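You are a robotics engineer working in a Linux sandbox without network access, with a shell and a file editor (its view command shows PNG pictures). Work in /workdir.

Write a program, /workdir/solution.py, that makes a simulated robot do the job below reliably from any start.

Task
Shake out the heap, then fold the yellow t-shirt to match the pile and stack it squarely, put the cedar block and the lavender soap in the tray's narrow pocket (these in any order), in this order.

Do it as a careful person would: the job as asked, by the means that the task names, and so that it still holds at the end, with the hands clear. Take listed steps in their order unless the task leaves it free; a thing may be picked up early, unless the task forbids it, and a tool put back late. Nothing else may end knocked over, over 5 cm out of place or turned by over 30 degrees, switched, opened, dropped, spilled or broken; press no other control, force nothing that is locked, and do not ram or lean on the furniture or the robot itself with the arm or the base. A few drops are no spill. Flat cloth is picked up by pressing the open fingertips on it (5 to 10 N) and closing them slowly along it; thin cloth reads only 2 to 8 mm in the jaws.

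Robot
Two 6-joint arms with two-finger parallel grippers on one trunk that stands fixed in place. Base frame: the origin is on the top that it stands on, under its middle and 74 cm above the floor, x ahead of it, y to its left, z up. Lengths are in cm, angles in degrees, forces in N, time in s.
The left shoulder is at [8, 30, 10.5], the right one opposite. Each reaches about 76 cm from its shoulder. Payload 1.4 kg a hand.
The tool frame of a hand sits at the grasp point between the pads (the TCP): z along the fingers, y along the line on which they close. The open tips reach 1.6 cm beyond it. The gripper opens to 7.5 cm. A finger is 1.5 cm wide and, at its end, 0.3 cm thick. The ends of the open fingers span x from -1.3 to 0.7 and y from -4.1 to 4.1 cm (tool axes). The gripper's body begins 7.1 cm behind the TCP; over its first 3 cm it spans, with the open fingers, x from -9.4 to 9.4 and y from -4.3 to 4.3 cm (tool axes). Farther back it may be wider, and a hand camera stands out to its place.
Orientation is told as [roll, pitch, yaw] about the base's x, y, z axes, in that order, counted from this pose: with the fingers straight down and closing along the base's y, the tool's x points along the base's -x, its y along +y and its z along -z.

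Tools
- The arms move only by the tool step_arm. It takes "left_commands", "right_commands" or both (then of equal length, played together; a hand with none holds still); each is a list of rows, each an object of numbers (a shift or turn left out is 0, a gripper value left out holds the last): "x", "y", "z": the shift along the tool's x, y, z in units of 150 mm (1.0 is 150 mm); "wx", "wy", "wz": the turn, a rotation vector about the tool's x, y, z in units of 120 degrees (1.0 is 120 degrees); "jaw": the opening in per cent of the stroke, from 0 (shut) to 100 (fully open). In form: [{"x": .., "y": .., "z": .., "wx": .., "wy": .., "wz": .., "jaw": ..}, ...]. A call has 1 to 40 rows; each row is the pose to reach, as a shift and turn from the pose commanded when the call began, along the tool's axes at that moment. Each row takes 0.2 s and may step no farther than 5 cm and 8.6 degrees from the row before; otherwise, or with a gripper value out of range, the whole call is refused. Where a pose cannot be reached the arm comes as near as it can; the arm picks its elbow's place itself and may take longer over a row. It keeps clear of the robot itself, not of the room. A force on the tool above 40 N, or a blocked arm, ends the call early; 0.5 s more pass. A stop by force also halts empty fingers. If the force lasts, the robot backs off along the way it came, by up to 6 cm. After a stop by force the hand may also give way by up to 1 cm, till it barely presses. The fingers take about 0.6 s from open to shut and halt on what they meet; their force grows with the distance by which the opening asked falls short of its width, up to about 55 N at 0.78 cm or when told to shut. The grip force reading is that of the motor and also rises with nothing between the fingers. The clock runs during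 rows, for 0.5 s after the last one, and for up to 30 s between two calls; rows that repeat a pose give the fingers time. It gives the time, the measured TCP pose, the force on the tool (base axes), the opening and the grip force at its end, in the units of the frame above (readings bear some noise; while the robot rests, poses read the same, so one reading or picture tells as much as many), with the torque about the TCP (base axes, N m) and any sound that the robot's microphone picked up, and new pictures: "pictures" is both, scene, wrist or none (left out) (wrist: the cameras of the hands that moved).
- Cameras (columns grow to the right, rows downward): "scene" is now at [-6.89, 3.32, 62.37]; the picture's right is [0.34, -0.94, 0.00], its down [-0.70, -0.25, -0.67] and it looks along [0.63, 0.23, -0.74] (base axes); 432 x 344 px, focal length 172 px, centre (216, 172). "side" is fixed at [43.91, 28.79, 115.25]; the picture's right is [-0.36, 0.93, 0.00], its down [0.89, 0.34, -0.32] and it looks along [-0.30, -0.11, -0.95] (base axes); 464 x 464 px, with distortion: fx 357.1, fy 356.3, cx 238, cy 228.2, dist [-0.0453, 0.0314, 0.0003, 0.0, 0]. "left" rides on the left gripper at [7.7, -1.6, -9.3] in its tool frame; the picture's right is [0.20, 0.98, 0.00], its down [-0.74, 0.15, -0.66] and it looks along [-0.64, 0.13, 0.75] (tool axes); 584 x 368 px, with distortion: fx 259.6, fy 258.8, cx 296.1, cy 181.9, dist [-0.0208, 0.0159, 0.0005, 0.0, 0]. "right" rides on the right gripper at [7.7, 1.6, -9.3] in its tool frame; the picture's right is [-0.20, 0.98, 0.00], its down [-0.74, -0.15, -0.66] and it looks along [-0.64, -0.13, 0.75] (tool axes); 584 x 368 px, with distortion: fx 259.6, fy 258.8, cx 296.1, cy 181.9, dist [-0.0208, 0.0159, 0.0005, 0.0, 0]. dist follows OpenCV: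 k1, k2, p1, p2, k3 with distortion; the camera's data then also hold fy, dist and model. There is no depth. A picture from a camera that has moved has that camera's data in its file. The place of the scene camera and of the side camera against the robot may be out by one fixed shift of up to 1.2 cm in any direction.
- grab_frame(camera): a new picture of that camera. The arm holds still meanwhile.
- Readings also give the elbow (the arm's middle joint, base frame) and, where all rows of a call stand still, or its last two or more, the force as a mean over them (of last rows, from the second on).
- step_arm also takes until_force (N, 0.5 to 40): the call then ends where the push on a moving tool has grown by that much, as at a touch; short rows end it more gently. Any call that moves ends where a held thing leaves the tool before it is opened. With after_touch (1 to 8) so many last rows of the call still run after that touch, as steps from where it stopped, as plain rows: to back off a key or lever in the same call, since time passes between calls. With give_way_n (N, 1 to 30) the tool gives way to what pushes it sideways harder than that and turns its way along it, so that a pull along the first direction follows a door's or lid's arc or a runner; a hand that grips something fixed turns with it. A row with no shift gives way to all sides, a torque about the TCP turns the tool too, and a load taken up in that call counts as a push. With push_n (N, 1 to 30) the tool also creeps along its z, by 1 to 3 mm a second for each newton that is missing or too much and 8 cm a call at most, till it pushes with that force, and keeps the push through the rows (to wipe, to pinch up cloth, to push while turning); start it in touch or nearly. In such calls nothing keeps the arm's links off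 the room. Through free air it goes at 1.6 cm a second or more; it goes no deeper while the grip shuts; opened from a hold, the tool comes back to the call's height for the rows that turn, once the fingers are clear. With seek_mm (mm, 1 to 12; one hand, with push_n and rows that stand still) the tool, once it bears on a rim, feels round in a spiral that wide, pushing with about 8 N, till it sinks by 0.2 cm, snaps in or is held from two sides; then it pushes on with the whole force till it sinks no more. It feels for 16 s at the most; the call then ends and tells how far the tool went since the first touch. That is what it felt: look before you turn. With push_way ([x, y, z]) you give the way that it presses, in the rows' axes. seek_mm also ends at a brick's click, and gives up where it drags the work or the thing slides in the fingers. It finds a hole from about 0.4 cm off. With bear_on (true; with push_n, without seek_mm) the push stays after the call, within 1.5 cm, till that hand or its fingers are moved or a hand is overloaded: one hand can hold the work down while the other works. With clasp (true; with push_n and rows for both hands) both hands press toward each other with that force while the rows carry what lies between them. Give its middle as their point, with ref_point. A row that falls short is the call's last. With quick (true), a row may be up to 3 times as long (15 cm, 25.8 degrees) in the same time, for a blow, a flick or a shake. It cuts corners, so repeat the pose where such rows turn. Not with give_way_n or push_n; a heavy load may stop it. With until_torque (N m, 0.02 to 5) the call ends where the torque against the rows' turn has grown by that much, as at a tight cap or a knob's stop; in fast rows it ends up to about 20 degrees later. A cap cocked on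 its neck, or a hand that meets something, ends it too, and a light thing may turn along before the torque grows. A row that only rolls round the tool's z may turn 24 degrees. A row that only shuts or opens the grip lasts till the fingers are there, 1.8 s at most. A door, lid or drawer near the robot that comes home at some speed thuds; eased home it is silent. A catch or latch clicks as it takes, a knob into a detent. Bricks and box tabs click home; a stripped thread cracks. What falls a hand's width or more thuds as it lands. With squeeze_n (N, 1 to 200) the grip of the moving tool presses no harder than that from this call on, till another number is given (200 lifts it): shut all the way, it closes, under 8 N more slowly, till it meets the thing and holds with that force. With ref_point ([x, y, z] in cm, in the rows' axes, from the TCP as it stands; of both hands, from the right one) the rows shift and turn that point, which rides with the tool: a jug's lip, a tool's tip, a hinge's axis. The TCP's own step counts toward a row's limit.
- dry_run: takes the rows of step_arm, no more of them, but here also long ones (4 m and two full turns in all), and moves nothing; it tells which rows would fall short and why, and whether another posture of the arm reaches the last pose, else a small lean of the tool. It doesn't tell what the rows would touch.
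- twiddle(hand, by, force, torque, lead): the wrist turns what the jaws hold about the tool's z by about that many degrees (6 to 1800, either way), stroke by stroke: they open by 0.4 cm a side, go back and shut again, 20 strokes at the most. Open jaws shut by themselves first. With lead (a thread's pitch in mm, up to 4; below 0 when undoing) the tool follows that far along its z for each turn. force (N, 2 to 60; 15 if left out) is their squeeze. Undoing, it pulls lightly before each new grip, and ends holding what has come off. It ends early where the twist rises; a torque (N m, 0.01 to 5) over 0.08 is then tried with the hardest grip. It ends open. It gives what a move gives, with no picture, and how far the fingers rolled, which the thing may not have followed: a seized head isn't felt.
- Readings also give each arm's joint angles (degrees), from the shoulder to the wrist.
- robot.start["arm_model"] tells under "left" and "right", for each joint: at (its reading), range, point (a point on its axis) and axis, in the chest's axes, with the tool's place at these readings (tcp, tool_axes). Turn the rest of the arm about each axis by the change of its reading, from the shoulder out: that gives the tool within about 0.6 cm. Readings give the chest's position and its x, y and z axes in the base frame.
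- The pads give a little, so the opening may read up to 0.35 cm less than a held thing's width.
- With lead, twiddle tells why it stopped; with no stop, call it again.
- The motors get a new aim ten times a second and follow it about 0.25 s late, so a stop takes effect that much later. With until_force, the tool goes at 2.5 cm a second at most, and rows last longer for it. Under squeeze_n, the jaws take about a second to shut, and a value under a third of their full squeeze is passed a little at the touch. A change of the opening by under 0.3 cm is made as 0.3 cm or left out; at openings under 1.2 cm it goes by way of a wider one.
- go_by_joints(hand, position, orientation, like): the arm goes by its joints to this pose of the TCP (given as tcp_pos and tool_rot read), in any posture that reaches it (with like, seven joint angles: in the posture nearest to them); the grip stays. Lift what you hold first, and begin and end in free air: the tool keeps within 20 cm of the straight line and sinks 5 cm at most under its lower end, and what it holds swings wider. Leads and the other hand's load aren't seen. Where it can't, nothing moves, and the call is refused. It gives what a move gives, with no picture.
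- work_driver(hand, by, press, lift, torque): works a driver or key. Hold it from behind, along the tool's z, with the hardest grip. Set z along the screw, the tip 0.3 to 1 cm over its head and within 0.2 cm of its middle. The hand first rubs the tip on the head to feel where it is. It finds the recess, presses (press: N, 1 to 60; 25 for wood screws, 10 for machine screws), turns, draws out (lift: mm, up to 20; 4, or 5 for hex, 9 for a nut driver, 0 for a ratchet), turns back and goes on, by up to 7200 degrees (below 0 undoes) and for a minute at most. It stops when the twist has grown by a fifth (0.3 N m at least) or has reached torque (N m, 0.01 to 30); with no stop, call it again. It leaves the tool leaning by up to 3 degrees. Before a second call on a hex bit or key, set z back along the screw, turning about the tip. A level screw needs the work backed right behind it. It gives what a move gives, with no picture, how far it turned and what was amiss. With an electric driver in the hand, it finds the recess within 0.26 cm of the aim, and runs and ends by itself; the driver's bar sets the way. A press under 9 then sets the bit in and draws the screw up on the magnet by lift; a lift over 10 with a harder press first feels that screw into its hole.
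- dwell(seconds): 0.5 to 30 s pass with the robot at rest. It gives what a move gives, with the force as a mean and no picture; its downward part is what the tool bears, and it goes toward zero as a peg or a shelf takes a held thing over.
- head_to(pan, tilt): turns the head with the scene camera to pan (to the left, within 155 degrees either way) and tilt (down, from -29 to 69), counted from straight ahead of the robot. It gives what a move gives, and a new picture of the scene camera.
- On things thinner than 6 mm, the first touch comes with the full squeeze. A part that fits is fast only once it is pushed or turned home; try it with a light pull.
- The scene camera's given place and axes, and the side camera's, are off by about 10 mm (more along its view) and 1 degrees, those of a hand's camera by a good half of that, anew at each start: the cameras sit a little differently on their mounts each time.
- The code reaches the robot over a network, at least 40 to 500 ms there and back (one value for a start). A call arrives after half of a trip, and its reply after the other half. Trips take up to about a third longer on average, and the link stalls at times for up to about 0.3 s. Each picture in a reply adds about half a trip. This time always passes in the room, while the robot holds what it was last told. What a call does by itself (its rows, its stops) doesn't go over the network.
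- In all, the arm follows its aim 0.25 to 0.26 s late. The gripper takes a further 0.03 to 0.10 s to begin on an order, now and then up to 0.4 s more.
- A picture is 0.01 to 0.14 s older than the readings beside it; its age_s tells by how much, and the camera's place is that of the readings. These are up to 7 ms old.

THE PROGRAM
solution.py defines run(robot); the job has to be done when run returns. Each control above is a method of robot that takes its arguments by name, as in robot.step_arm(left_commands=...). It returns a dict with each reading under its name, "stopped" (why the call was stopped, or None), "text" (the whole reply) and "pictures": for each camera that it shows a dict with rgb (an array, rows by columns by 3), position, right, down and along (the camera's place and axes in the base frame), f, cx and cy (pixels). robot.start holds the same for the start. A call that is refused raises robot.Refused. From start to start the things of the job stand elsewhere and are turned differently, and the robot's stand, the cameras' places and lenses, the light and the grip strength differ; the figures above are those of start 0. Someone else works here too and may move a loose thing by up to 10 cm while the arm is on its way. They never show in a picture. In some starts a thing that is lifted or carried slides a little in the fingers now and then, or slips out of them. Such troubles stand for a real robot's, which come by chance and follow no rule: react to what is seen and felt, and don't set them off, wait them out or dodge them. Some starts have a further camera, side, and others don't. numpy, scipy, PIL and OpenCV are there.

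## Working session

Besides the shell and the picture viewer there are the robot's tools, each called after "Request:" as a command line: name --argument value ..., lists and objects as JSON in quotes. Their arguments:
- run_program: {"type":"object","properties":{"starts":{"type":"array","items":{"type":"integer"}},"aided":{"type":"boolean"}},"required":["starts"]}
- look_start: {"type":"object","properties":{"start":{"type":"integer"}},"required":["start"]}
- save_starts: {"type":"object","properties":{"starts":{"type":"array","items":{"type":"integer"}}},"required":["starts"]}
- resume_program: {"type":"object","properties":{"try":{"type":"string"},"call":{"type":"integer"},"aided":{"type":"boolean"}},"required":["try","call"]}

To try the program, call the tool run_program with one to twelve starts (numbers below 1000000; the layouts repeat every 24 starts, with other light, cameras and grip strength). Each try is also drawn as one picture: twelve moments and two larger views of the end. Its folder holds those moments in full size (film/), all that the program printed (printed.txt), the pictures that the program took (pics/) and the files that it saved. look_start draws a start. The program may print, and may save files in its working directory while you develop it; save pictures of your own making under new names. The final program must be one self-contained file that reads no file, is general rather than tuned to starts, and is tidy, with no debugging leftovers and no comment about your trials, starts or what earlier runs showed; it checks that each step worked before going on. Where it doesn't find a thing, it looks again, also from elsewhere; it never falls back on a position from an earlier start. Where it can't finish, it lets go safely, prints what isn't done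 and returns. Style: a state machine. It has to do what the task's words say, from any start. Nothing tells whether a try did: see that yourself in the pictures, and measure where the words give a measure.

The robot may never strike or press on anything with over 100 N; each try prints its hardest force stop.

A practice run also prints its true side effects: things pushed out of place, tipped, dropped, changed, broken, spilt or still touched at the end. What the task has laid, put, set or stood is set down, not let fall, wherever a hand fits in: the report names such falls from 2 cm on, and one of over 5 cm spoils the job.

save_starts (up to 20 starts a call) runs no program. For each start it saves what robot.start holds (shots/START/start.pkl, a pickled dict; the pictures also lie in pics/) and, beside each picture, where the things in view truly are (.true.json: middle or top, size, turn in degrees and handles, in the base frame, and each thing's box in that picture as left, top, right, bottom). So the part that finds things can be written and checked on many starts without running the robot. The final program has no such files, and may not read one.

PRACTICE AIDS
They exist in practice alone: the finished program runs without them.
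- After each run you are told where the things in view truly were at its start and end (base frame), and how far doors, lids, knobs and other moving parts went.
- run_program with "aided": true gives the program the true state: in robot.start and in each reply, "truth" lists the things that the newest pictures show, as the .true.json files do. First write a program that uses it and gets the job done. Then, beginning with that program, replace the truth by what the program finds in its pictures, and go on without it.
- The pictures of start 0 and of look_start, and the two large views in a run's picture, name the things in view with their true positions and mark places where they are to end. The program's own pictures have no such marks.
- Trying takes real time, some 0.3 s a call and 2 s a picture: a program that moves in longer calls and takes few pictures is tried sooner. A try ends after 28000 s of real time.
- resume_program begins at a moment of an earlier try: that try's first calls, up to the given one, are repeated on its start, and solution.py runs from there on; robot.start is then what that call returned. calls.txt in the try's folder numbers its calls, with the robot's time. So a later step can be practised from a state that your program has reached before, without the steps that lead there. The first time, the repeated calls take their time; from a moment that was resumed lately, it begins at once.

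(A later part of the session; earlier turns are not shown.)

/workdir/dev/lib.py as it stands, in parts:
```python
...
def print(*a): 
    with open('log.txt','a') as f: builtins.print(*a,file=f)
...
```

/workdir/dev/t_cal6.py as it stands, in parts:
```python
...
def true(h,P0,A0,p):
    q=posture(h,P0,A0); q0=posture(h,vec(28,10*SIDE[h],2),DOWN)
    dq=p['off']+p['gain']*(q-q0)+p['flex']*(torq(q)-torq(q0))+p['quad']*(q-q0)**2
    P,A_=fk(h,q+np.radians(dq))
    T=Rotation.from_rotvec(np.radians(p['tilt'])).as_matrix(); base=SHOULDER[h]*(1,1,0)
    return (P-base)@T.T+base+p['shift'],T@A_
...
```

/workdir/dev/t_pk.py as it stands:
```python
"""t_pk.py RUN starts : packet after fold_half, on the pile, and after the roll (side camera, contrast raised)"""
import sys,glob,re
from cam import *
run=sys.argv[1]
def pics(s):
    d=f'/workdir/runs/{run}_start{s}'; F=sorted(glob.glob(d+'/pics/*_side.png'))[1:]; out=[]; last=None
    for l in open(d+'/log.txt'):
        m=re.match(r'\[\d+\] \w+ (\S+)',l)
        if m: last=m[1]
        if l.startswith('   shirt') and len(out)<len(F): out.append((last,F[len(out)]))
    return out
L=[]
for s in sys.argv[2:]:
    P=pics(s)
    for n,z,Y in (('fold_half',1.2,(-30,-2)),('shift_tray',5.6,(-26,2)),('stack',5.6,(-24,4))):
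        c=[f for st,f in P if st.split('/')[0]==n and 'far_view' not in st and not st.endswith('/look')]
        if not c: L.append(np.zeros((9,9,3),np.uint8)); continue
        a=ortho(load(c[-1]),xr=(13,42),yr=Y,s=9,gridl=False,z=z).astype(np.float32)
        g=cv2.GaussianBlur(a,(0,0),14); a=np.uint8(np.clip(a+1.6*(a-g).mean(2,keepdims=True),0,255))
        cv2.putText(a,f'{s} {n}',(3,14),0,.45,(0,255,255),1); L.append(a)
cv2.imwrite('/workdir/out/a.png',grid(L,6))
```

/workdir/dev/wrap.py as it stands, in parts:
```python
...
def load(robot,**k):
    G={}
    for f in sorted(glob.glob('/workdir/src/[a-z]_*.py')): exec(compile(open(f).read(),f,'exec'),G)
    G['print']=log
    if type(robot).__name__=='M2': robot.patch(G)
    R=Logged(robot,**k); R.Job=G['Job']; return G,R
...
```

```bash
cd /workdir/dev; python3 t_reg.py 051 052; rm -f ../out/a.png; python3 t_pk.py 052 $(ls -d ../runs/052_start* | sed 's/.*start//' | head -8)
```

```text
051_530 half  1.7  0.3 | up  1.7  1.6 top -1.9 | roll  1.1  3.1 top -1.0 | w 18.8 17.0 neck -0.6 | sides -11.2  9.9,  -9.9 10.1,  -8.7 10.4 0.59 0.44
051_532 half  0.1 -0.4 | up  0.2  1.2 top -1.1 | roll  0.2  1.9 top -1.1 | w 17.8 17.5 neck -1.2 | sides  -9.9  9.9, -10.1  9.2,  -9.8  9.3 0.61 0.48
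051_533 half  0.6 -0.7 | up  0.6  0.9 top -0.8 | roll  0.1  1.2 top -1.6 | w 18.0 16.9 neck  0.3 | sides -10.8  8.7,  -9.5  8.7,  -9.0  8.8 0.51 0.54
051_534 half  0.7  1.0 | up  0.7  1.1 top -1.5 | roll -0.2  2.5 top -1.0 | w 18.2 18.2 neck -1.1 | sides -10.4  9.9, -10.2 10.1,  -9.4 10.4 0.58 0.45
051_535 x IndexError('list index out of range')
051_536 half  2.5  1.4 | up  1.9  1.9 top -1.2 | roll  1.0  1.7 top -1.6 | w 17.3 17.3 neck  0.5 | sides  -8.4  9.4, -10.1  9.9,  -9.4  9.8 0.58 0.54
051_539 half  0.3  0.1 | up  0.1  1.3 top -1.7 | roll -1.0  3.4 top  0.5 | w 17.3 17.3 neck -0.1 | sides  -9.5 10.2,  -9.3  9.9,  -9.5  9.6 0.54 0.31
051_540 half  0.1 -0.5 | up -0.5  0.0 top -0.6 | roll -2.6 -0.2 top  0.7 | w 17.7 17.3 neck -0.7 | sides  -9.0 10.0, -10.8  9.5,  -9.1  9.4 0.54 0.3
051_541 half  0.8  1.3 | up  0.2  1.1 top -0.8 | roll -2.2  1.0 top  1.3 | w 18.5 17.3 neck -2.1 | sides  -9.9 10.6,  -9.4 10.2,  -8.8 10.2 0.52 0.2
051_547 half  2.0  0.5 | up  0.7  1.3 top -1.2 | roll -0.4  1.9 top -1.5 | w 18.5 17.2 neck -0.7 | sides -10.8 10.0, -11.0  9.8, -10.3  9.3 0.54 0.52
051_554 half  2.0  1.3 | up  1.4  1.1 top -0.9 | roll -0.5  1.0 top  0.7 | w 18.5 16.8 neck -0.1 | sides -10.4  9.4,  -9.9  9.8, -10.7  9.1 0.31 0.31
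051_571 half  1.2  1.0 | up  0.3  1.3 top  1.3 | roll -0.7  3.0 top -0.8 | w 18.5 17.5 neck -0.5 | sides -10.8  8.8,  -9.6  9.4,  -8.4  9.4 0.66 0.31
052_535 half  0.3  0.1 | up -0.2  1.0 top -1.2 | roll -0.6  2.0 top -3.2 | w 18.2 18.5 neck -1.3 | sides -11.3 11.0, -10.8 10.6,  -9.9 10.1 0.38 0.61
052_541 half -0.1  0.4 | up  0.1  2.0 top -0.6 | roll -0.6  4.0 top -1.6 | w 18.7 17.7 neck -1.0 | sides -12.2  9.1, -11.4  9.4, -10.1  9.7 0.54 0.54
052_552 half  2.0  1.0 | up  2.0  1.9 top -1.9 | roll  1.7  9.7 top -3.4 | w 17.4 17.1 neck  0.0 | sides -11.9  6.7, -10.3  9.7,  -9.5  8.2 0.6 0.55
052_553 half  0.6  0.6 | up  0.4  1.4 top -1.4 | roll  0.5  2.5 top -1.7 | w 17.5 16.5 neck -0.1 | sides -11.1  8.5,  -9.4  8.6,  -8.5  8.8 0.51 0.57
052_555 half  0.2  0.1 | up -0.1  0.5 top -0.9 | roll -1.7  1.6 top -0.5 | w 17.5 16.8 neck  0.8 | sides  -9.1  9.7, -10.9  9.6,  -9.6  9.5 0.53 0.53
052_561 half  1.4  0.7 | up  2.2  1.9 top -2.4 | roll  2.0  2.4 top -1.1 | w 17.5 17.0 neck  0.9 | sides  -9.6  9.0,  -8.3  8.8,  -8.3  9.1 0.6 0.42
052_562 half  1.9  1.7 | up  2.2  2.9 top -2.5 | roll  1.6  4.5 top -2.1 | w 16.8 16.9 neck  1.2 | sides  -9.8  9.1,  -9.4  8.9,  -9.2  9.6 0.46 0.7
052_566 half  1.6 -1.8 | up  2.0 -0.2 top -1.4 | roll  2.3  1.2 top -1.8 | w 17.3 17.2 neck -0.3 | sides -10.8  8.2, -10.4  8.5,  -9.5  8.8 0.55 0.55
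052_567 half  0.5  0.1 | up  0.2  0.5 top -0.6 | roll -0.2  1.9 top  0.4 | w 16.6 17.3 neck  0.3 | sides  -8.9 10.1,  -9.4  9.9,  -8.7  9.6 0.52 0.39
052_568 half  0.6 -0.5 | up  0.5  0.9 top -1.6 | roll  0.3  2.6 top -0.7 | w 17.3 17.8 neck -0.0 | sides  -9.6  9.9,  -9.5  9.8,  -8.9  9.9 0.5 0.5
052_569 half  0.7  1.3 | up  0.6  1.4 top -1.0 | roll -0.6  1.3 top  0.6 | w 18.2 16.5 neck -0.8 | sides  -9.2 10.1,  -8.6  9.9,  -8.2  9.4 0.5 0.4
052_571 half  0.8  0.6 | up  0.6  1.7 top -1.7 | roll -0.4  2.2 top -0.9 | w 17.8 17.0 neck -0.3 | sides -10.2  9.8,  -9.1  8.9,  -8.8  9.3 0.62 0.51
median  half  0.7  0.5 | up  0.6  1.3 top -1.2 | roll -0.2  2.0 top -1.0 | w 17.8 17.2 neck -0.3 | sides -10.2  9.8,  -9.9  9.7,  -9.2  9.4
sd      half  0.7  0.8 | up  0.8  0.7 top  0.7 | roll  1.2  1.9 top  1.2 | w  0.6  0.5 neck  0.8 | sides   1.0  0.9,   0.8  0.6,   0.6  0.5
```

View /workdir/out/a.png

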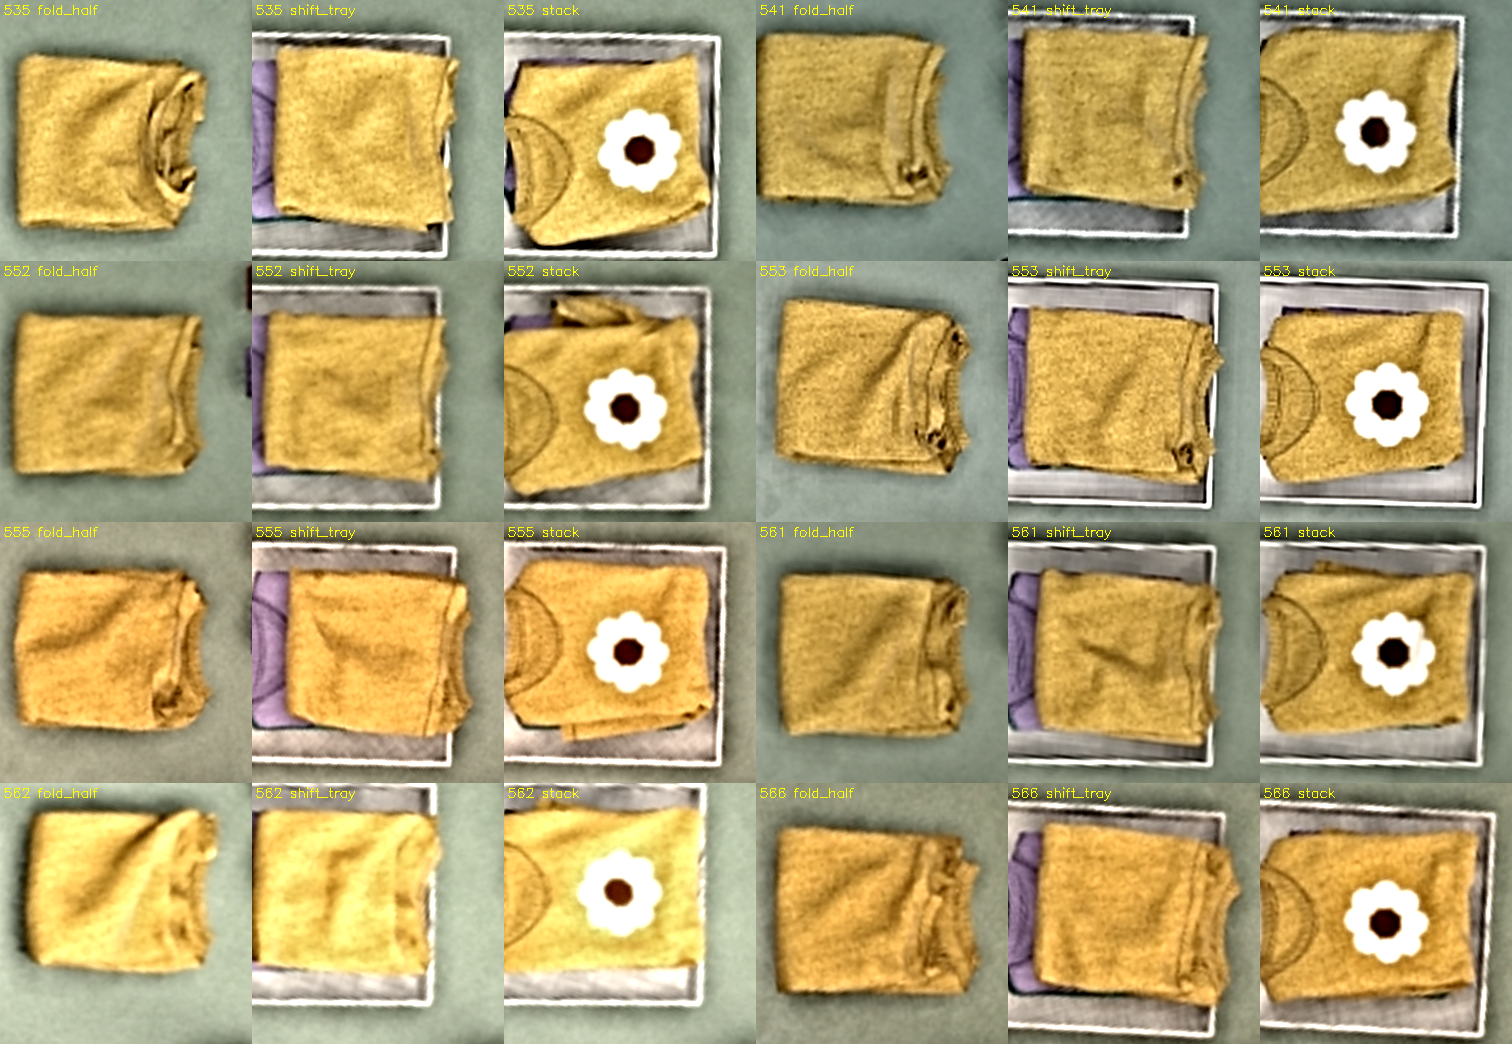

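```bash
cd /workdir/runs; grep -h -o '^[a-z_]*: .*' 04[4-9]_*/log.txt 05*/log.txt 2>/dev/null | cut -c1-70 | sort | uniq -c | sort -rn | head -30; grep -l 'missed the \(block\|soap\)' 04[4-9]_*/log.txt 05*/log.txt; cat ../dev/wrap.py | head -80
```

```text
     23 draw_up: the fingers caught too little cloth
     19 stack: the fingers caught too little cloth
     10 hand_over: the soap is not in view
      8 clear_area: the soap is not in view
      8 clear_area: the fingers missed the block
      5 draw_out: the fingers caught too little cloth
      5 draw_in: the fingers caught too little cloth
      4 take_right_sleeve: the right hand finds no way to its place
      4 take_hem: the fingers caught too little cloth
      4 stow: the soap did not go into the pocket
      4 hand_over: the right hand finds no way to its place
      4 fold_far: the fingers caught too little cloth
      3 hand_over: the fingers missed the block
      3 hand_over: a thing slipped from the right hand
      3 clear_area: the right hand finds no way to its place
      3 clear_area: the fingers missed the soap
      2 take_left_sleeve: the fingers caught too little cloth
      2 stow: the fingers missed the block
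      2 shake_out: a hand fell short of its way
      2 hand_over: the fingers missed the soap
      2 clear_area: a thing slipped from the right hand
      1 stow: the fingers missed the soap
      1 stow: the block does not show in the pocket
      1 stow: the block did not go into the pocket
      1 stow: a thing slipped from the left hand
      1 spread: a hand fell short of its way
      1 draw_up: a hand fell short of its way
044_start386/log.txt
044_start418/log.txt
044_start421/log.txt
044_start422/log.txt
044_start424/log.txt
044_start426/log.txt
046_start434/log.txt
046_start436/log.txt
046_start459/log.txt
046_start461/log.txt
046_start467/log.txt
048_start490/log.txt
048_start520/log.txt
048_start524/log.txt
050_start506/log.txt
050_start513/log.txt
050_start529/log.txt
052_start562/log.txt
052_start571/log.txt
"""Development harness: logs calls and truth, takes side pictures."""
import glob,os,time,traceback,builtins,numpy as np
def log(*a):
    with open('log.txt','a') as f: builtins.print(*a,file=f)
def number(): return int(os.getcwd().split('start')[-1].split('_')[0])
class Logged:
    def __init__(s,r,side=True): s.r=r;s.start=r.start;s.Refused=r.Refused;s.n=0;s.t0=time.time();s.side=side;s.truth={};s.take(r.start);s.job=None
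    def take(s,r):
        for t in r.get('truth') or []:
            if t['name']!='folded t-shirt' or t['centre'][2]>2.5: s.truth[t['name']]=t
    def __getattr__(s,name):
        def f(**k):
            assert time.time()-s.t0<3600,'dev time limit'
            r=getattr(s.r,name)(**k); s.n+=1; s.take(r)
            import sys; fr=sys._getframe(1); names=[]
            while fr:
                if isinstance(fr.f_locals.get('self'),s.Job) and not fr.f_code.co_name.startswith('<'): names.append(fr.f_code.co_name)
                fr=fr.f_back
            if name=='dry_run':
                pass
                if 'fall short' in r['text']: log('   dry',' / '.join(l[:110] for l in r['text'].replace('hand would fall short','').replace('the arm would meet','').split('\n') if 'row' in l))
                return r
            line=f"[{s.n}] {name[:4]} {'/'.join(names[::-1])} t={r.get('time_s')} real={time.time()-s.t0:.0f}"+(' STOP:'+str(r['stopped']) if r.get('stopped') else '')
            for h in('left','right'):
                if k.get(h+'_commands') or k.get('hand')==h:
                    line+=f" | {h[0]} {np.round(r[h+'_tcp_pos'],1).tolist()} {np.round(r[h+'_tool_rot']).astype(int).tolist()} F{np.round(r[h+'_contact_force']).astype(int).tolist()} o{r[h+'_opening']} g{r[h+'_finger_force']:.0f}"
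            if name!='grab_frame': log(line.replace(', ',','))
            for l in r.get('text','').split('\n'):
                if l and (not l.startswith(('taken','time_s','left','right','chest','head','stop')) or ' hand ' in l): log('   >',l[:260])
            if s.side and 'scene' in r['pictures'] and s.n>4 and names[-1] not in('survey','clear_area'):
                r2=s.r.grab_frame(camera='side'); s.n+=1; s.take(r2)
                t=s.truth.get('yellow t-shirt')
                if t: log('   shirt',str([t.get('own_corners'),'neck',t.get('neck'),'open',t.get('lies_open'),'top',t.get('top_z')]).replace(' ',''))
            return r
        return f
def load(robot,**k):
    G={}
    for f in sorted(glob.glob('/workdir/src/[a-z]_*.py')): exec(compile(open(f).read(),f,'exec'),G)
    G['print']=log
    if type(robot).__name__=='M2': robot.patch(G)
    R=Logged(robot,**k); R.Job=G['Job']; return G,R
def safe(f):
    def g(robot):
        try: f(robot)
        except Exception as e: log(traceback.format_exc()); builtins.print('EXC',repr(e)[:200])
    return g
```

```bash
cd /workdir/dev; cat ed.py; cat mock2.py; cat t_small.py | head -40; grep -n "near_view\|def take" e_job_032.py e_job_035.py e_job_038.py
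```

```text
import re
class Ed:
    def __init__(s,f='/workdir/src/e_job.py'): s.f=f; s.s=open(f).read()
    def rep(s,a,b):
        assert s.s.count(a)>=1,a
        s.s=s.s.replace(a,b,1)
    def method(s,name,new):
        m=re.search(r'    def %s\(.*?(?=\n\n    def |\n\n    # ----|\n\n\n\S|\n\Z)'%name,s.s,re.S); assert m,name
        s.s=s.s[:m.start()]+new.strip('\n')+s.s[m.end():]
    def func(s,name,new):
        m=re.search(r'(?<=\n)def %s\(.*?(?=\n\n\n\S|\n\Z)'%name,s.s,re.S); assert m,name
        s.s=s.s[:m.start()]+new.strip('\n')+s.s[m.end():]
    def save(s): open(s.f,'w').write(s.s)
"""Mock with drawn pictures: python3 mock2.py START  (checks logic, row limits, reach)"""
import sys; sys.path.insert(0,'/workdir/dev')
from mock import *
import cv2, cam
def shape(state,front):
    hx=min(front-5,37)
    if state in('take_right_sleeve','take_left_sleeve'): return [(30,12),(34,6),(36,0),(30,-8),(26,-3),(24,4)]
    if state=='take_hem': return [(hx,20.6),(hx,-10.6),(hx-18,-10.6),(hx-18,-17),(hx-24,-15),(hx-24,24),(hx-18,26),(hx-18,20.6)]
    if state=='spread': return [(x,y-5) for x,y in shape('fold_near',front)]
    if state=='fold_near': return [(15,23.5),(15,-3),(9,-6),(9,-13),(15,-16),(26,-19),(36,-19),(46,-16),(54,-13),(52,-6),(46.3,-3),(46.3,23.5)]
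    if state=='draw_in': return [(21,23.5),(21,-17),(26,-19),(36,-19),(46,-16),(54,-13),(52,-6),(46.3,-3),(46.3,23.5)]
    g=float(np.clip(front-36,11.5,17)); dy=float(os.environ.get('DY',0))-3.5; a=min(18,front-21.1)+float(os.environ.get('DX',0))
    if state=='fold_far': return [(g,20+dy),(g,-20+dy),(g+5,-22+dy),(g+15,-22+dy),(g+25,-19+dy),(g+34,-12+dy),(g+29,-4+dy),(g+25.3,-4.5+dy),(g+25.3,20+dy)]
    strip=lambda g,h:[(g,h+dy),(g,-20+dy),(g+4,-22+dy),(g+15,-22+dy),(g+19,-20+dy),(g+19,h+dy)]
    if state=='draw_out': return strip(g,20)
    if state=='fold_half': return strip(a,20)
    if state in('fetch_tray','draw_up'): return strip(a,-1)
    if state in('stack','check_stack'): return strip(a+1.5,-1)
    if state=='up': return [(x,y+25) for x,y in strip(a,-1)]
class M2(Mock):
    def __init__(s,i):
        Mock.__init__(s,i); s.pic=cam.load('/workdir/runs/009_start13/pics/003_scene.png')
    def patch(s,G):
        J=G['Job']; Box=G['Box']; view=J.view; T={t['name']:t for t in s.start['truth']}
        tray=[t for n,t in T.items() if n=='drawer tray'][0]; s.tray=np.r_[tray.get('centre',tray.get('top'))[:2],2.]; s.things={'block':np.array([30,-20.]),'soap':np.array([20,-22.])}
        def v(job,*a,**k):
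            fr=sys._getframe(1);names=[]
            while fr:
                if fr.f_locals.get('self') is job: names.append(fr.f_code.co_name)
                fr=fr.f_back
            st=names[-1]
            if s.after==(st,job.visits[st]): st=dict(fold_near='draw_in',draw_in='fold_far',draw_out='fold_half',fold_half='fetch_tray',draw_up='up').get(st,st)
            elif st=='fold_far' and job.visits['fold_far']>1: st='draw_out'
            poly=shape(st,job.front); job.look()
            if poly:
                P=G['Picture'](s.pic,job.mount); im=s.pic['rgb'].copy()
                col=im[tuple(P.pixels([20,-12,0])[::-1].astype(int))].astype(float)
                cv2.fillPoly(im,[P.pixels([(10,40,0),(52,40,0),(52,-40,0),(10,-40,0)]).astype(np.int32)],col.tolist())
                cv2.fillPoly(im,[(P.pixels(np.c_[poly,np.full(len(poly),.5)])*8).astype(np.int32)],np.clip(col*np.exp([.29,0,-.57])*1.2,0,255).tolist(),shift=3)
                job.arms.reading=dict(job.arms.reading,pictures={'scene':dict(s.pic,rgb=im)})
            return view(job,*a,**k)
        J.view=v; s.after=None; carry=J.carry
        def ca(job,*a,**k):
            fr=sys._getframe(1)
            while fr:
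                if fr.f_locals.get('self') is job: st=fr.f_code.co_name
                fr=fr.f_back
            s.after=(st,job.visits[st]); return carry(job,*a,**k)
        J.carry=ca
        if os.environ.get('FRONT'):
            cal=G['calibrate']; G['calibrate']=lambda d:(lambda r:(r[0],r[1],float(os.environ['FRONT']),r[3]))(cal(d))
        J.find_pile=lambda job,*a,**k: np.array([3.4,0])
        def ft(job):
            far=job.tray is None or job.tray[1]>35
            job.far_view(2.6) if far else job.look()
            job.tray=s.tray.copy()
        J.find_tray=ft
        slide=J.slide_tray
        def sl(job,places): slide(job,places); s.tray=np.array(places[-1],float)
        J.slide_tray=sl
        J.find=lambda job,name:(s.things[name],20)
        put=J.put
        def pt(job,hand,place,yaws): put(job,hand,place,yaws); s.things[s.held]=np.array(place,float)
        J.put=pt
        def small(plan,name,where): return [(0,sys._getframe(1).f_locals['spot'],20)]
        G['small_things']=small; G['plate_holes']=lambda *a:None
        take=J.take
        def tk(job,hand,name,*a,**k):
            s.held=name
            try: return take(job,hand,name,*a,**k)
            except G['Trouble'] as e:
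                if 'missed' not in str(e): raise
                return 90 if k.get('by_ends') else 0
        J.take=tk
        s.rec=[]; step=G['Arms'].step
        def st(arms,rows,**o):
            fr=sys._getframe(1);names=[]
            while fr:
                if type(fr.f_locals.get('self')) is J: names.append(fr.f_code.co_name)
                fr=fr.f_back
            for i in range(len(next(iter(rows.values())))): s.rec.append(('/'.join(names[::-1][:2]),[(rows[h][i] if h in rows else arms.aim[h])[:2] for h in G['HANDS']]))
            return step(arms,rows,**o)
        G['Arms'].step=st
        G['Plan'].greenest=lambda p,g=G['Plan'].greenest: g(p) if p.seen.any() else np.zeros(2)
    def reply(s,pics=()):
        s.st['stopped']=None
        r=Mock.reply(s,[p for p in pics if p!='scene'])
        if 'scene' in pics: r['pictures']['scene']=s.pic
        return r
    def grab_frame(s,camera): return {'pictures':s.reply([camera])['pictures'],'text':''}
    def step_arm(s,**k):
        r=Mock.step_arm(s,**k); r['left_finger_force']=r['right_finger_force']=50; return r
    def dry_run(s,**k): return {'text':'ok'}
if __name__=='__main__':
    i=int(sys.argv[1]);d=f'/tmp/mock_start{i}';os.makedirs(d,exist_ok=True);os.chdir(d)
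    if os.path.exists('log.txt'): os.remove('log.txt')
    m=M2(i);runpy.run_path(sys.argv[2] if len(sys.argv)>2 else '/workdir/solution.py')['run'](m);print('mock time',m.st['time_s'])
    if os.environ.get('REC'): pickle.dump(m.rec,open(os.environ['REC'],'wb'))
import sys,glob,json,time,os; sys.path.insert(0,'/workdir/dev')
from cam import load
exec(open('/workdir/src/a_head.py').read()+open('/workdir/src/b_see.py').read())
np.set_printoptions(precision=2,suppress=True,linewidth=200)
THINGS = {"block": vec(5.0, 3.2), "soap": vec(5.6, 3.4)}
Spot=namedtuple('Spot','middle yaw contrast')
def shape(outline):
    m=cv2.moments(np.float32(outline))
    return vec(m["m10"],m["m01"])/m["m00"], vec(m["mu20"]-m["mu02"],2*m["mu11"])/m["m00"], m["m00"]
SH=float(os.environ.get('SH',0.5))
def spots(plan,name,where):
    like=plan.likeness(name,20)*(plan.light>np.median(plan.light[plan.seen])-0.8)*where
    tint=vec(*TINTS[name]); wide=(plan.red*tint[0]+plan.blue*tint[1])/(tint@tint)>SH
    out=[]; size=THINGS[name]
    for part in plan.blobs(plan.closed(like>0.5,1.2),5):
        part=ndimage.binary_fill_holes(part|(wide&(cv2.dilate(part.astype(np.uint8),plan.disc(0.75))>0)))
        middle,stretch,area=shape(cv2.convexHull(np.float32(plan.points(part))))
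        rise=(middle-plan.eye[:2])/(plan.eye[2]-1)
        def model(yaw):
            c=[a*size[0]/2*heading(yaw)+b*size[1]/2*heading(yaw+90)+k*rise for a in(1,-1) for b in(1,-1) for k in(1,-1)]
            return shape(cv2.convexHull(np.float32(c)))
        yaw=min(range(180),key=lambda y:np.linalg.norm(model(y)[1]-stretch))
        miss=np.linalg.norm(model(yaw)[1]-stretch)+2*abs(np.log(area/model(yaw)[2]))+2*(1-like[part].mean())
        out.append(Spot(middle,yaw,-miss))
    return sorted(out,key=lambda f:-f.contrast)
E=[]
for d in sorted(glob.glob('/workdir/runs/01[345]*')):
    fs=sorted(glob.glob(d+'/pics/*scene.png'))
    f=[x for x in fs if not x.endswith('000_scene.png')][0]; c=load(f); i=int(d.split('start')[-1])%24
    T={t['name']:t for t in json.load(open(f'/workdir/shots/{i}/pics/000_side.true.json'))['things']}
    m,tint,fx,ry=calibrate(c); t0=time.time()
    p=Plan(Picture(c,m),(-4,fx+1.5),(ry,42),1.0,tint,0.2); e=[]; o=[]
    for n,k in(('block','cedar block'),('soap','lavender soap')):
        F=spots(p,n,(p.x<fx-.5)&(p.y>ry+.5)); b=F[0]; e+=list(b.middle-T[k]['centre'][:2])+[wrapped(b.yaw-T[k]['yaw'],180)]
        o.append([round(x.contrast,2) for x in F[:3]])
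    E.append(e); print(d[-12:],np.array(e),o,round(time.time()-t0,2))
print(np.mean(E,0),np.std(E,0))
e_job_032.py:245:    def take(self, hand, name, by_ends=False, pitches=(0, -15, 15, 30)):
e_job_032.py:312:    def take_fold(self, floor=0.0):
e_job_035.py:118:    def near_view(self, hand, middle, reach, z):
e_job_035.py:263:    def take(self, hand, name, by_ends=False, pitches=(0, -15, 15, 30)):
e_job_035.py:272:        plan = self.near_view(hand, place, 9, 1.0)
e_job_035.py:330:    def take_fold(self, floor=0.0):
e_job_035.py:574:        return self.near_view("left", middle, 18, z), middle
e_job_038.py:119:    def near_view(self, hand, middle, reach, z):
e_job_038.py:273:    def take(self, hand, name, by_ends=False, pitches=(0, -15, 15, 30)):
e_job_038.py:335:    def take_fold(self, floor=0.0):
e_job_038.py:608:        plan = self.near_view("left", pocket, 18, 1.4)
```

```bash
cd /workdir/dev; sed -n 263,288p e_job_035.py; sed -n 273,292p e_job_038.py; cd ../runs; grep -h 'missed the \(block\|soap\)\|moved\|no longer' 03[3-9]_*/log.txt 04[0-3]*/log.txt | sort | uniq -c; for f in $(grep -l 'missed the \(block\|soap\)' 03[5-7]_*/log.txt | head -4); do echo == $f; grep -B5 -m1 'missed the \(block\|soap\)' $f | cut -c1-200; done
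```

```text
    def take(self, hand, name, by_ends=False, pitches=(0, -15, 15, 30)):
        """Picks up a small thing; gives the angle from the hand's yaw to the thing's length."""
        place, along = self.find(name)
        yaws = sorted((wrapped(along + turn) for turn in (90, -90)), key=abs)
        if not by_ends:
            yaws = sorted((wrapped(along + turn) for turn in (0, 180)), key=abs) + yaws
        grip = self.first_reachable(hand, [pose(place, GRASP, yaw + off, pitch) for off in (0, 15, -15, 30, -30)
                                           for pitch in pitches for yaw in yaws])
        self.move(hand).jaw(7.5).travel({hand: grip + (0, 0, 9, 0, 0, 0)}).wait(2).play("wrist")
        plan = self.near_view(hand, place, 9, 1.0)
        seen = small_things(plan, name, self.on_table(plan))
        print("take", name, place.round(1), along, [(round(a, 1), b.round(1), c) for a, b, c in seen[:2]], grip[3:])
        if not seen or np.linalg.norm(seen[0][1] - place) > 1.5 or abs(wrapped(seen[0][2] - along, 180)) > 25:
            raise Trouble("the %s is no longer where it was" % name)
        grip[:2], angle = (place + seen[0][1]) / 2, wrapped(along - grip[3], 180)
        self.move(hand).to({hand: grip + (0, 0, 3.5, 0, 0, 0)}).to({hand: grip}, 8).wait(1).jaw(0).wait(6).play(squeeze_n=V.get("squeeze", 35))
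        if not 1.5 < self.arms.opening(hand) < THINGS[name][0] + 0.4:
            raise Trouble("the fingers missed the %s" % name)
        return 90 * round(angle / 90)

    def bring(self, hand, way, speed=20, pictures=None):
        """Carries the held thing through these poses."""
        held, motion = self.arms.opening(hand), self.move(hand)
        for one in way:
            motion.to({hand: one}, speed)
        if not motion.wait(2).play(pictures) or self.arms.opening(hand) < held - 1:
    def take(self, hand, name, by_ends=False, pitches=(0, -15, 15, 30)):
        """Picks up a small thing; gives the angle from the hand's yaw to the thing's length."""
        place, along = self.find(name)
        yaws = sorted((wrapped(along + turn) for turn in (90, -90)), key=abs)
        if not by_ends:
            yaws = sorted((wrapped(along + turn) for turn in (0, 180)), key=abs) + yaws
        grip = self.first_reachable(hand, [pose(place, GRASP, yaw + off, pitch) for off in (0, 15, -15, 30, -30)
                                           for pitch in pitches for yaw in yaws])
        print("take", name, place.round(1), along, grip[3:])
        motion = self.move(hand).jaw(7.5).travel({hand: grip + (0, 0, 9, 0, 0, 0)}).wait(1).to({hand: grip + (0, 0, 4, 0, 0, 0)})
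        whole = motion.to({hand: grip}, 8).wait(1).jaw(0).wait(6).play(squeeze_n=35)
        if not whole or not 1.5 < self.arms.opening(hand) < THINGS[name][0] + 0.4:
            raise Trouble("the fingers missed the %s" % name)
        return 90 * round(wrapped(along - grip[3], 180) / 90)

    def bring(self, hand, way, speed=20, pictures=None):
        """Carries the held thing through these poses."""
        held, motion = self.arms.opening(hand), self.move(hand)
        for one in way:
            motion.to({hand: one}, speed)
      1 clear_area: the fingers missed the block
      7 clear_area: the fingers missed the soap
      6 hand_over: the block is no longer where it was
      1 hand_over: the fingers missed the block
      4 hand_over: the fingers missed the soap
      2 stow: the fingers missed the block
      1 stow: the fingers missed the soap
== 035_start26/log.txt
   dry right : row 3 (row 3:  the robot's body; short by 6.2 cm and 0.0 degrees; no clear posture reaches the last po
[25] step clear_area/take t=51.9 real=98 | r [13.8,-18.5,11.1] [1,0,-26] F[1,0,0] o7.5 g0
take soap [ 13.6 -18.7] 64 [(np.float64(0.6), array([ 13.6, -18.7]), 62), (np.float64(3.4), array([  6.9, -24.7]), 2)] [-26.   0.   0.]
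[26] step clear_area/take t=53.8 real=100 | r [13.4,-18.8,3.5] [0,0,-26] F[0,0,0] o7.5 g0
   > right hand out of reach, approached as far as the arm can: row 5 (row 5: the arm would meet the robot's body; short by 1.3 cm and 0.0 degrees)
clear_area: the fingers missed the soap
== 035_start33/log.txt
[15] step gauge_arms/aside t=30.6 real=53 | r [23.6,-41.4,14.5] [0,0,-2] F[-2,1,-2] o0.0 g45
   shirt [[[41.4,7.8,0.1],[34.1,8.0,0.1],[29.9,18.8,0.1],[37.9,0.1,0.1]],'neck',[25.5,11.8,0.5],'open',0.21,'top',11.1]
[18] step clear_area/take t=32.9 real=58 | r [39.7,-13.3,11.1] [0,0,87] F[-3,-1,-2] o7.5 g0
take block [ 39.8 -13. ] 88 [(np.float64(1.0), array([ 39.6, -13.1]), 92)] [88.  0.  0.]
[19] step clear_area/take t=38.8 real=65 | r [39.8,-13.4,2.2] [0,0,87] F[-1,-1,0] o0.0 g34
clear_area: the fingers missed the block
== 035_start36/log.txt
[129] head stow/take/find/view/look t=290.2 real=1727
   shirt [[[29.6,42.0,5.2],[30.9,54.0,4.0],[30.3,42.5,5.8],[28.2,50.0,5.9]],'neck',[20.3,46.0,4.6],'open',0.32,'top',8.8]
[132] step stow/take t=292.3 real=1731 | l [28.1,4.2,10.8] [-1,-15,4] F[-2,2,0] o7.5 g0
take soap [28.1  4. ] 92 [(np.float64(1.0), array([28. ,  4.2]), 94)] [ 2. 15.  0.]
[133] step stow/take t=297.9 real=1737 | l [28.1,4.1,2.2] [-1,-15,5] F[-1,1,1] o0.0 g28
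stow: the fingers missed the soap
== 035_start38/log.txt
[21] step clear_area/put/bring t=46.1 real=78 | r [38.2,-34.8,2.4] [0,-1,3] F[0,0,1] o3.12 g32
[22] step clear_area/put/let_go/aside t=49.2 real=83 | r [24.7,-42.0,15.0] [0,0,2] F[1,0,0] o5.11 g0
[24] step clear_area/take t=51.6 real=87 | r [27.5,-27.2,10.9] [0,0,82] F[1,0,0] o7.49 g0
take soap [ 27.1 -27.3] 80 [(np.float64(1.0), array([ 26.8, -26.9]), 84)] [80.  0.  0.]
[25] step clear_area/take t=57.5 real=93 | r [27.3,-27.0,1.9] [0,0,82] F[1,0,1] o0.0 g18
clear_area: the fingers missed the soap
```

```bash
cd /workdir/runs; python3 - <<'E'
import glob,re,ast,json
for d in sorted(glob.glob('05[12]_*')):
    last=None;o={}
    for l in open(d+'/log.txt'):
        m=re.match(r'\[\d+\] \w+ (\S+)',l)
        if m: last=m[1].split('/')[0]
        if l.startswith('   shirt'):
            t=ast.literal_eval(l[9:].strip()); o[last]=t
    print(d,' '.join('%s %.1f'%(k,o[k][-1]) for k in('draw_out','fold_half','shift_tray','stack','finish') if k in o), o.get('finish'))
T=json.load(open('/workdir/shots/0/pics/000_side.true.json'))['things']
for t in T:
    if 'shirt' in t['name']: print(t)
E
```

```text
051_start530 draw_out 2.8 fold_half 4.0 shift_tray 7.9 stack 8.1 finish 8.1 [[[12.0, 62.5, 5.3], [13.6, 69.3, 5.5], [18.0, 60.1, 6.3], [14.8, 66.9, 6.2]], 'neck', [8.6, 61.9, 4.8], 'open', 0.29, 'top', 8.1]
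051_start532 draw_out 2.5 fold_half 4.5 shift_tray 8.3 stack 8.1 finish 8.0 [[[23.4, 54.6, 5.2], [21.4, 64.6, 5.5], [25.4, 54.0, 6.4], [25.3, 62.7, 6.4]], 'neck', [17.0, 57.7, 4.8], 'open', 0.29, 'top', 8.0]
051_start533 draw_out 3.3 fold_half 4.6 shift_tray 8.5 stack 8.4 finish 8.4 [[[25.2, 54.7, 5.1], [22.0, 66.5, 5.5], [29.5, 53.5, 6.0], [24.6, 61.4, 5.7]], 'neck', [19.5, 58.5, 4.8], 'open', 0.27, 'top', 8.4]
051_start534 draw_out 4.4 fold_half 4.6 shift_tray 8.1 stack 8.4 finish 8.4 [[[20.4, 56.8, 5.2], [19.9, 66.9, 5.5], [21.8, 63.4, 5.2], [21.0, 61.2, 6.5]], 'neck', [14.6, 58.2, 4.3], 'open', 0.29, 'top', 8.4]
051_start535 finish 6.1 [[[19.5, 16.3, 1.1], [24.0, 6.3, 0.2], [16.5, -23.9, 0.1], [19.5, -5.4, 0.4]], 'neck', [14.3, -21.8, 4.1], 'open', 0.33, 'top', 6.1]
051_start536 draw_out 2.6 fold_half 4.3 shift_tray 8.4 stack 8.4 finish 8.5 [[[26.3, 51.7, 5.4], [26.5, 59.5, 5.2], [30.8, 48.2, 6.0], [27.8, 59.2, 6.8]], 'neck', [21.6, 55.1, 4.8], 'open', 0.28, 'top', 8.5]
051_start539 draw_out 3.2 fold_half 4.5 shift_tray 8.0 stack 8.3 finish 8.3 [[[26.6, 50.8, 5.2], [26.9, 61.2, 5.4], [32.3, 49.6, 5.8], [32.1, 58.8, 6.8]], 'neck', [23.7, 53.9, 4.8], 'open', 0.27, 'top', 8.3]
051_start540 draw_out 2.9 fold_half 4.3 shift_tray 8.1 stack 8.8 finish 8.8 [[[27.8, 39.1, 5.2], [27.1, 50.3, 5.5], [31.7, 40.0, 5.6], [31.0, 48.8, 6.8]], 'neck', [22.6, 44.2, 4.7], 'open', 0.29, 'top', 8.8]
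051_start541 draw_out 3.0 fold_half 4.5 shift_tray 8.1 stack 8.8 finish 8.8 [[[28.2, 50.8, 5.3], [29.0, 59.4, 5.8], [31.2, 50.8, 5.8], [32.4, 57.3, 7.4]], 'neck', [24.0, 52.9, 4.8], 'open', 0.28, 'top', 8.8]
051_start547 draw_out 3.4 fold_half 3.8 shift_tray 8.4 stack 8.4 finish 8.3 [[[14.8, 62.0, 5.7], [13.7, 69.3, 5.7], [18.3, 60.2, 5.8], [15.3, 65.8, 6.1]], 'neck', [10.2, 64.6, 4.8], 'open', 0.29, 'top', 8.3]
051_start554 draw_out 3.5 fold_half 4.9 shift_tray 9.2 stack 9.7 finish 9.5 [[[15.5, 62.0, 5.5], [17.2, 67.9, 5.6], [16.0, 60.0, 5.8], [15.8, 65.1, 6.4]], 'neck', [8.6, 63.8, 4.3], 'open', 0.3, 'top', 9.5]
051_start571 draw_out 3.2 fold_half 4.7 shift_tray 8.3 stack 8.5 finish 8.4 [[[13.4, 61.2, 4.8], [15.1, 70.3, 5.3], [16.3, 60.8, 6.3], [15.3, 66.1, 5.8]], 'neck', [8.7, 63.2, 4.5], 'open', 0.29, 'top', 8.4]
052_start535 draw_out 2.7 fold_half 4.3 shift_tray 7.7 stack 7.9 finish 7.9 [[[20.7, 54.4, 5.1], [21.3, 64.3, 5.5], [26.8, 55.2, 5.4], [27.8, 62.1, 6.2]], 'neck', [20.0, 58.5, 4.8], 'open', 0.28, 'top', 7.9]
052_start541 draw_out 4.0 fold_half 4.2 shift_tray 8.5 stack 8.4 finish 8.3 [[[30.4, 48.8, 5.4], [28.7, 62.2, 5.2], [34.5, 50.4, 5.7], [29.5, 57.7, 6.5]], 'neck', [24.1, 51.3, 4.8], 'open', 0.3, 'top', 8.3]
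052_start552 draw_out 2.9 fold_half 4.4 shift_tray 8.6 stack 8.7 finish 8.7 [[[30.2, 61.3, 5.3], [31.8, 74.6, 4.1], [34.3, 57.7, 6.7], [31.2, 67.3, 6.4]], 'neck', [24.6, 61.3, 4.8], 'open', 0.29, 'top', 8.7]
052_start553 draw_out 2.9 fold_half 4.6 shift_tray 8.5 stack 8.1 finish 8.1 [[[29.6, 59.4, 5.2], [27.2, 68.1, 5.7], [34.5, 57.0, 6.5], [30.0, 65.2, 6.5]], 'neck', [24.1, 60.9, 4.8], 'open', 0.27, 'top', 8.1]
052_start555 draw_out 3.3 fold_half 4.2 shift_tray 8.3 stack 8.5 finish 8.5 [[[27.9, 59.4, 5.2], [25.1, 70.5, 5.5], [31.0, 59.0, 6.5], [26.6, 67.1, 6.5]], 'neck', [21.1, 63.9, 4.8], 'open', 0.29, 'top', 8.5]
052_start561 draw_out 3.0 fold_half 4.7 shift_tray 8.3 stack 8.2 finish 8.2 [[[31.1, 62.9, 5.2], [28.8, 69.9, 5.3], [34.5, 57.9, 6.5], [31.4, 69.3, 6.1]], 'neck', [24.7, 64.2, 4.8], 'open', 0.28, 'top', 8.2]
052_start562 draw_out 2.8 fold_half 5.3 shift_tray 8.4 stack 8.4 finish 8.4 [[[24.3, 57.8, 5.3], [23.7, 66.0, 5.1], [29.5, 53.9, 5.6], [27.1, 62.6, 6.5]], 'neck', [19.3, 58.9, 4.8], 'open', 0.28, 'top', 8.4]
052_start566 draw_out 3.1 fold_half 4.0 shift_tray 8.3 stack 8.2 finish 8.2 [[[26.2, 52.6, 5.2], [24.8, 59.1, 5.4], [29.3, 48.6, 5.9], [24.9, 58.5, 6.0]], 'neck', [18.9, 52.3, 4.4], 'open', 0.28, 'top', 8.2]
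052_start567 draw_out 2.7 fold_half 4.3 shift_tray 8.2 stack 8.3 finish 8.3 [[[24.2, 57.7, 5.2], [21.8, 66.0, 5.2], [28.5, 54.7, 6.3], [26.5, 64.2, 6.3]], 'neck', [18.1, 60.2, 4.8], 'open', 0.27, 'top', 8.3]
052_start568 draw_out 3.2 fold_half 4.7 shift_tray 8.2 stack 8.3 finish 8.3 [[[21.5, 57.8, 5.5], [19.8, 68.4, 5.6], [26.3, 54.9, 5.8], [23.6, 64.6, 5.8]], 'neck', [16.7, 60.1, 4.8], 'open', 0.27, 'top', 8.3]
052_start569 draw_out 3.1 fold_half 4.7 shift_tray 8.3 stack 8.2 finish 8.2 [[[25.8, 62.9, 5.2], [24.2, 70.1, 5.1], [28.7, 60.0, 6.1], [29.4, 69.5, 6.6]], 'neck', [21.1, 64.8, 4.8], 'open', 0.26, 'top', 8.2]
052_start571 draw_out 4.2 fold_half 4.5 shift_tray 8.0 stack 8.6 finish 8.6 [[[12.5, 61.8, 5.0], [13.5, 68.5, 5.7], [16.1, 60.7, 5.7], [15.8, 66.6, 6.5]], 'neck', [9.5, 63.2, 4.8], 'open', 0.28, 'top', 8.6]
{'name': 'yellow t-shirt', 'centre': [27.8, 14.9, 3.2], 'corners': [[37.9, 9.8, 0.4], [23.0, 26.6, 0.8], [17.9, 19.2, 0.2], [35.0, 5.0, 0.4]], 'top_z': 11.1, 'own_corners': [[35.7, 15.4, 0.1], [28.5, 14.5, 0.1], [22.8, 24.7, 0.1], [33.3, 7.2, 0.1]], 'lies_open': 0.2, 'neck': [19.4, 17.1, 0.5], 'box': [181, 260, 256, 316]}
{'name': 'folded t-shirt', 'centre': [33.9, 63.2, 3.6], 'size': [18.9, 22.9, 2.1], 'yaw': 91.0, 'tilt': 0, 'foot_top_z': [2.6, 4.7], 'box': [323, 320, 394, 409]}
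{'name': 'folded t-shirt', 'centre': [33.1, 63.1, 1.5], 'size': [18.9, 22.9, 2.1], 'yaw': 89.0, 'tilt': 0, 'foot_top_z': [0.3, 2.7], 'box': [320, 320, 380, 386]}
```

```bash
cd /workdir/runs; grep -c 'did not go into\|does not show in\|slipped from' 04[4-9]_*/log.txt 05*/log.txt | grep -v ':0'; for f in $(grep -l 'slipped from' 04[4-9]_*/log.txt 05*/log.txt); do echo == $f; grep -B2 -A0 'slipped from' $f | cut -c1-170; tail -1 $f | cut -c1-100; done
```

```text
044_start401/log.txt:1
048_start490/log.txt:2
050_start529/log.txt:1
050_start533/log.txt:5
051_start533/log.txt:1
051_start554/log.txt:2
== 048_start490/log.txt
[319] step hand_over/take t=404.2 real=2031 | r [40.2,-34.9,2.2] [0,0,8] F[-1,0,2] o3.15 g31
[321] step hand_over/put/bring t=407.2 real=2036 STOP:stopped in row 5 (right hand): the held thing left the tool; the commanded pose is now the measured one | r [36.0,-2
hand_over: a thing slipped from the right hand
--
[349] step stow/take t=453.3 real=2107 | l [27.7,2.8,2.4] [-1,-15,5] F[1,-2,3] o4.95 g32
[350] step stow/bring t=455.4 real=2110 STOP:stopped in row 5 (left hand): the held thing left the tool; the commanded pose is now the measured one | l [27.3,15.1,4.7] [0
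stow: a thing slipped from the left hand
Not done: the soap is not in its place.
== 050_start529/log.txt
[176] step hand_over/take t=434.4 real=2508 | r [30.4,-32.9,2.0] [0,0,-1] F[-1,0,2] o3.31 g33
[178] step hand_over/put/bring t=438.2 real=2514 STOP:stopped in row 10 (right hand): the held thing left the tool; the commanded pose is now the measured one | r [28.7,-
hand_over: a thing slipped from the right hand
tray [31.9193271  62.49382987 -2.        ] Box(middle=array([31.92281705, 62.59376895]), yaw=np.floa
== 051_start533/log.txt
[20] step clear_area/take t=45.0 real=77 | r [33.6,-22.2,2.1] [0,0,-64] F[-1,0,1] o3.16 g33
[22] step clear_area/put/bring t=48.0 real=82 STOP:stopped in row 8 (right hand): the held thing left the tool; the commanded pose is now the measured one | r [37.0,-29.2
clear_area: a thing slipped from the right hand
tray [26.71248074 58.38342195 -1.5       ] Box(middle=array([26.61249597, 58.38516719]), yaw=np.floa
== 051_start554/log.txt
[20] step clear_area/take t=42.6 real=109 | r [23.1,-14.8,1.8] [0,0,85] F[1,1,1] o3.14 g32
[22] step clear_area/put/bring t=45.7 real=116 STOP:stopped in row 10 (right hand): the held thing left the tool; the commanded pose is now the measured one | r [29.3,-26
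clear_area: a thing slipped from the right hand
--
[229] step hand_over/take t=468.5 real=2835 | r [24.8,-32.6,2.2] [0,0,-1] F[1,1,4] o3.36 g32
[231] step hand_over/put/bring t=470.6 real=2837 STOP:stopped in row 5 (right hand): the held thing left the tool; the commanded pose is now the measured one | r [24.7,-2
hand_over: a thing slipped from the right hand
tray [17.04797673 62.93272496 -2.        ] Box(middle=array([17.04797673, 62.93272496]), yaw=np.floa
```

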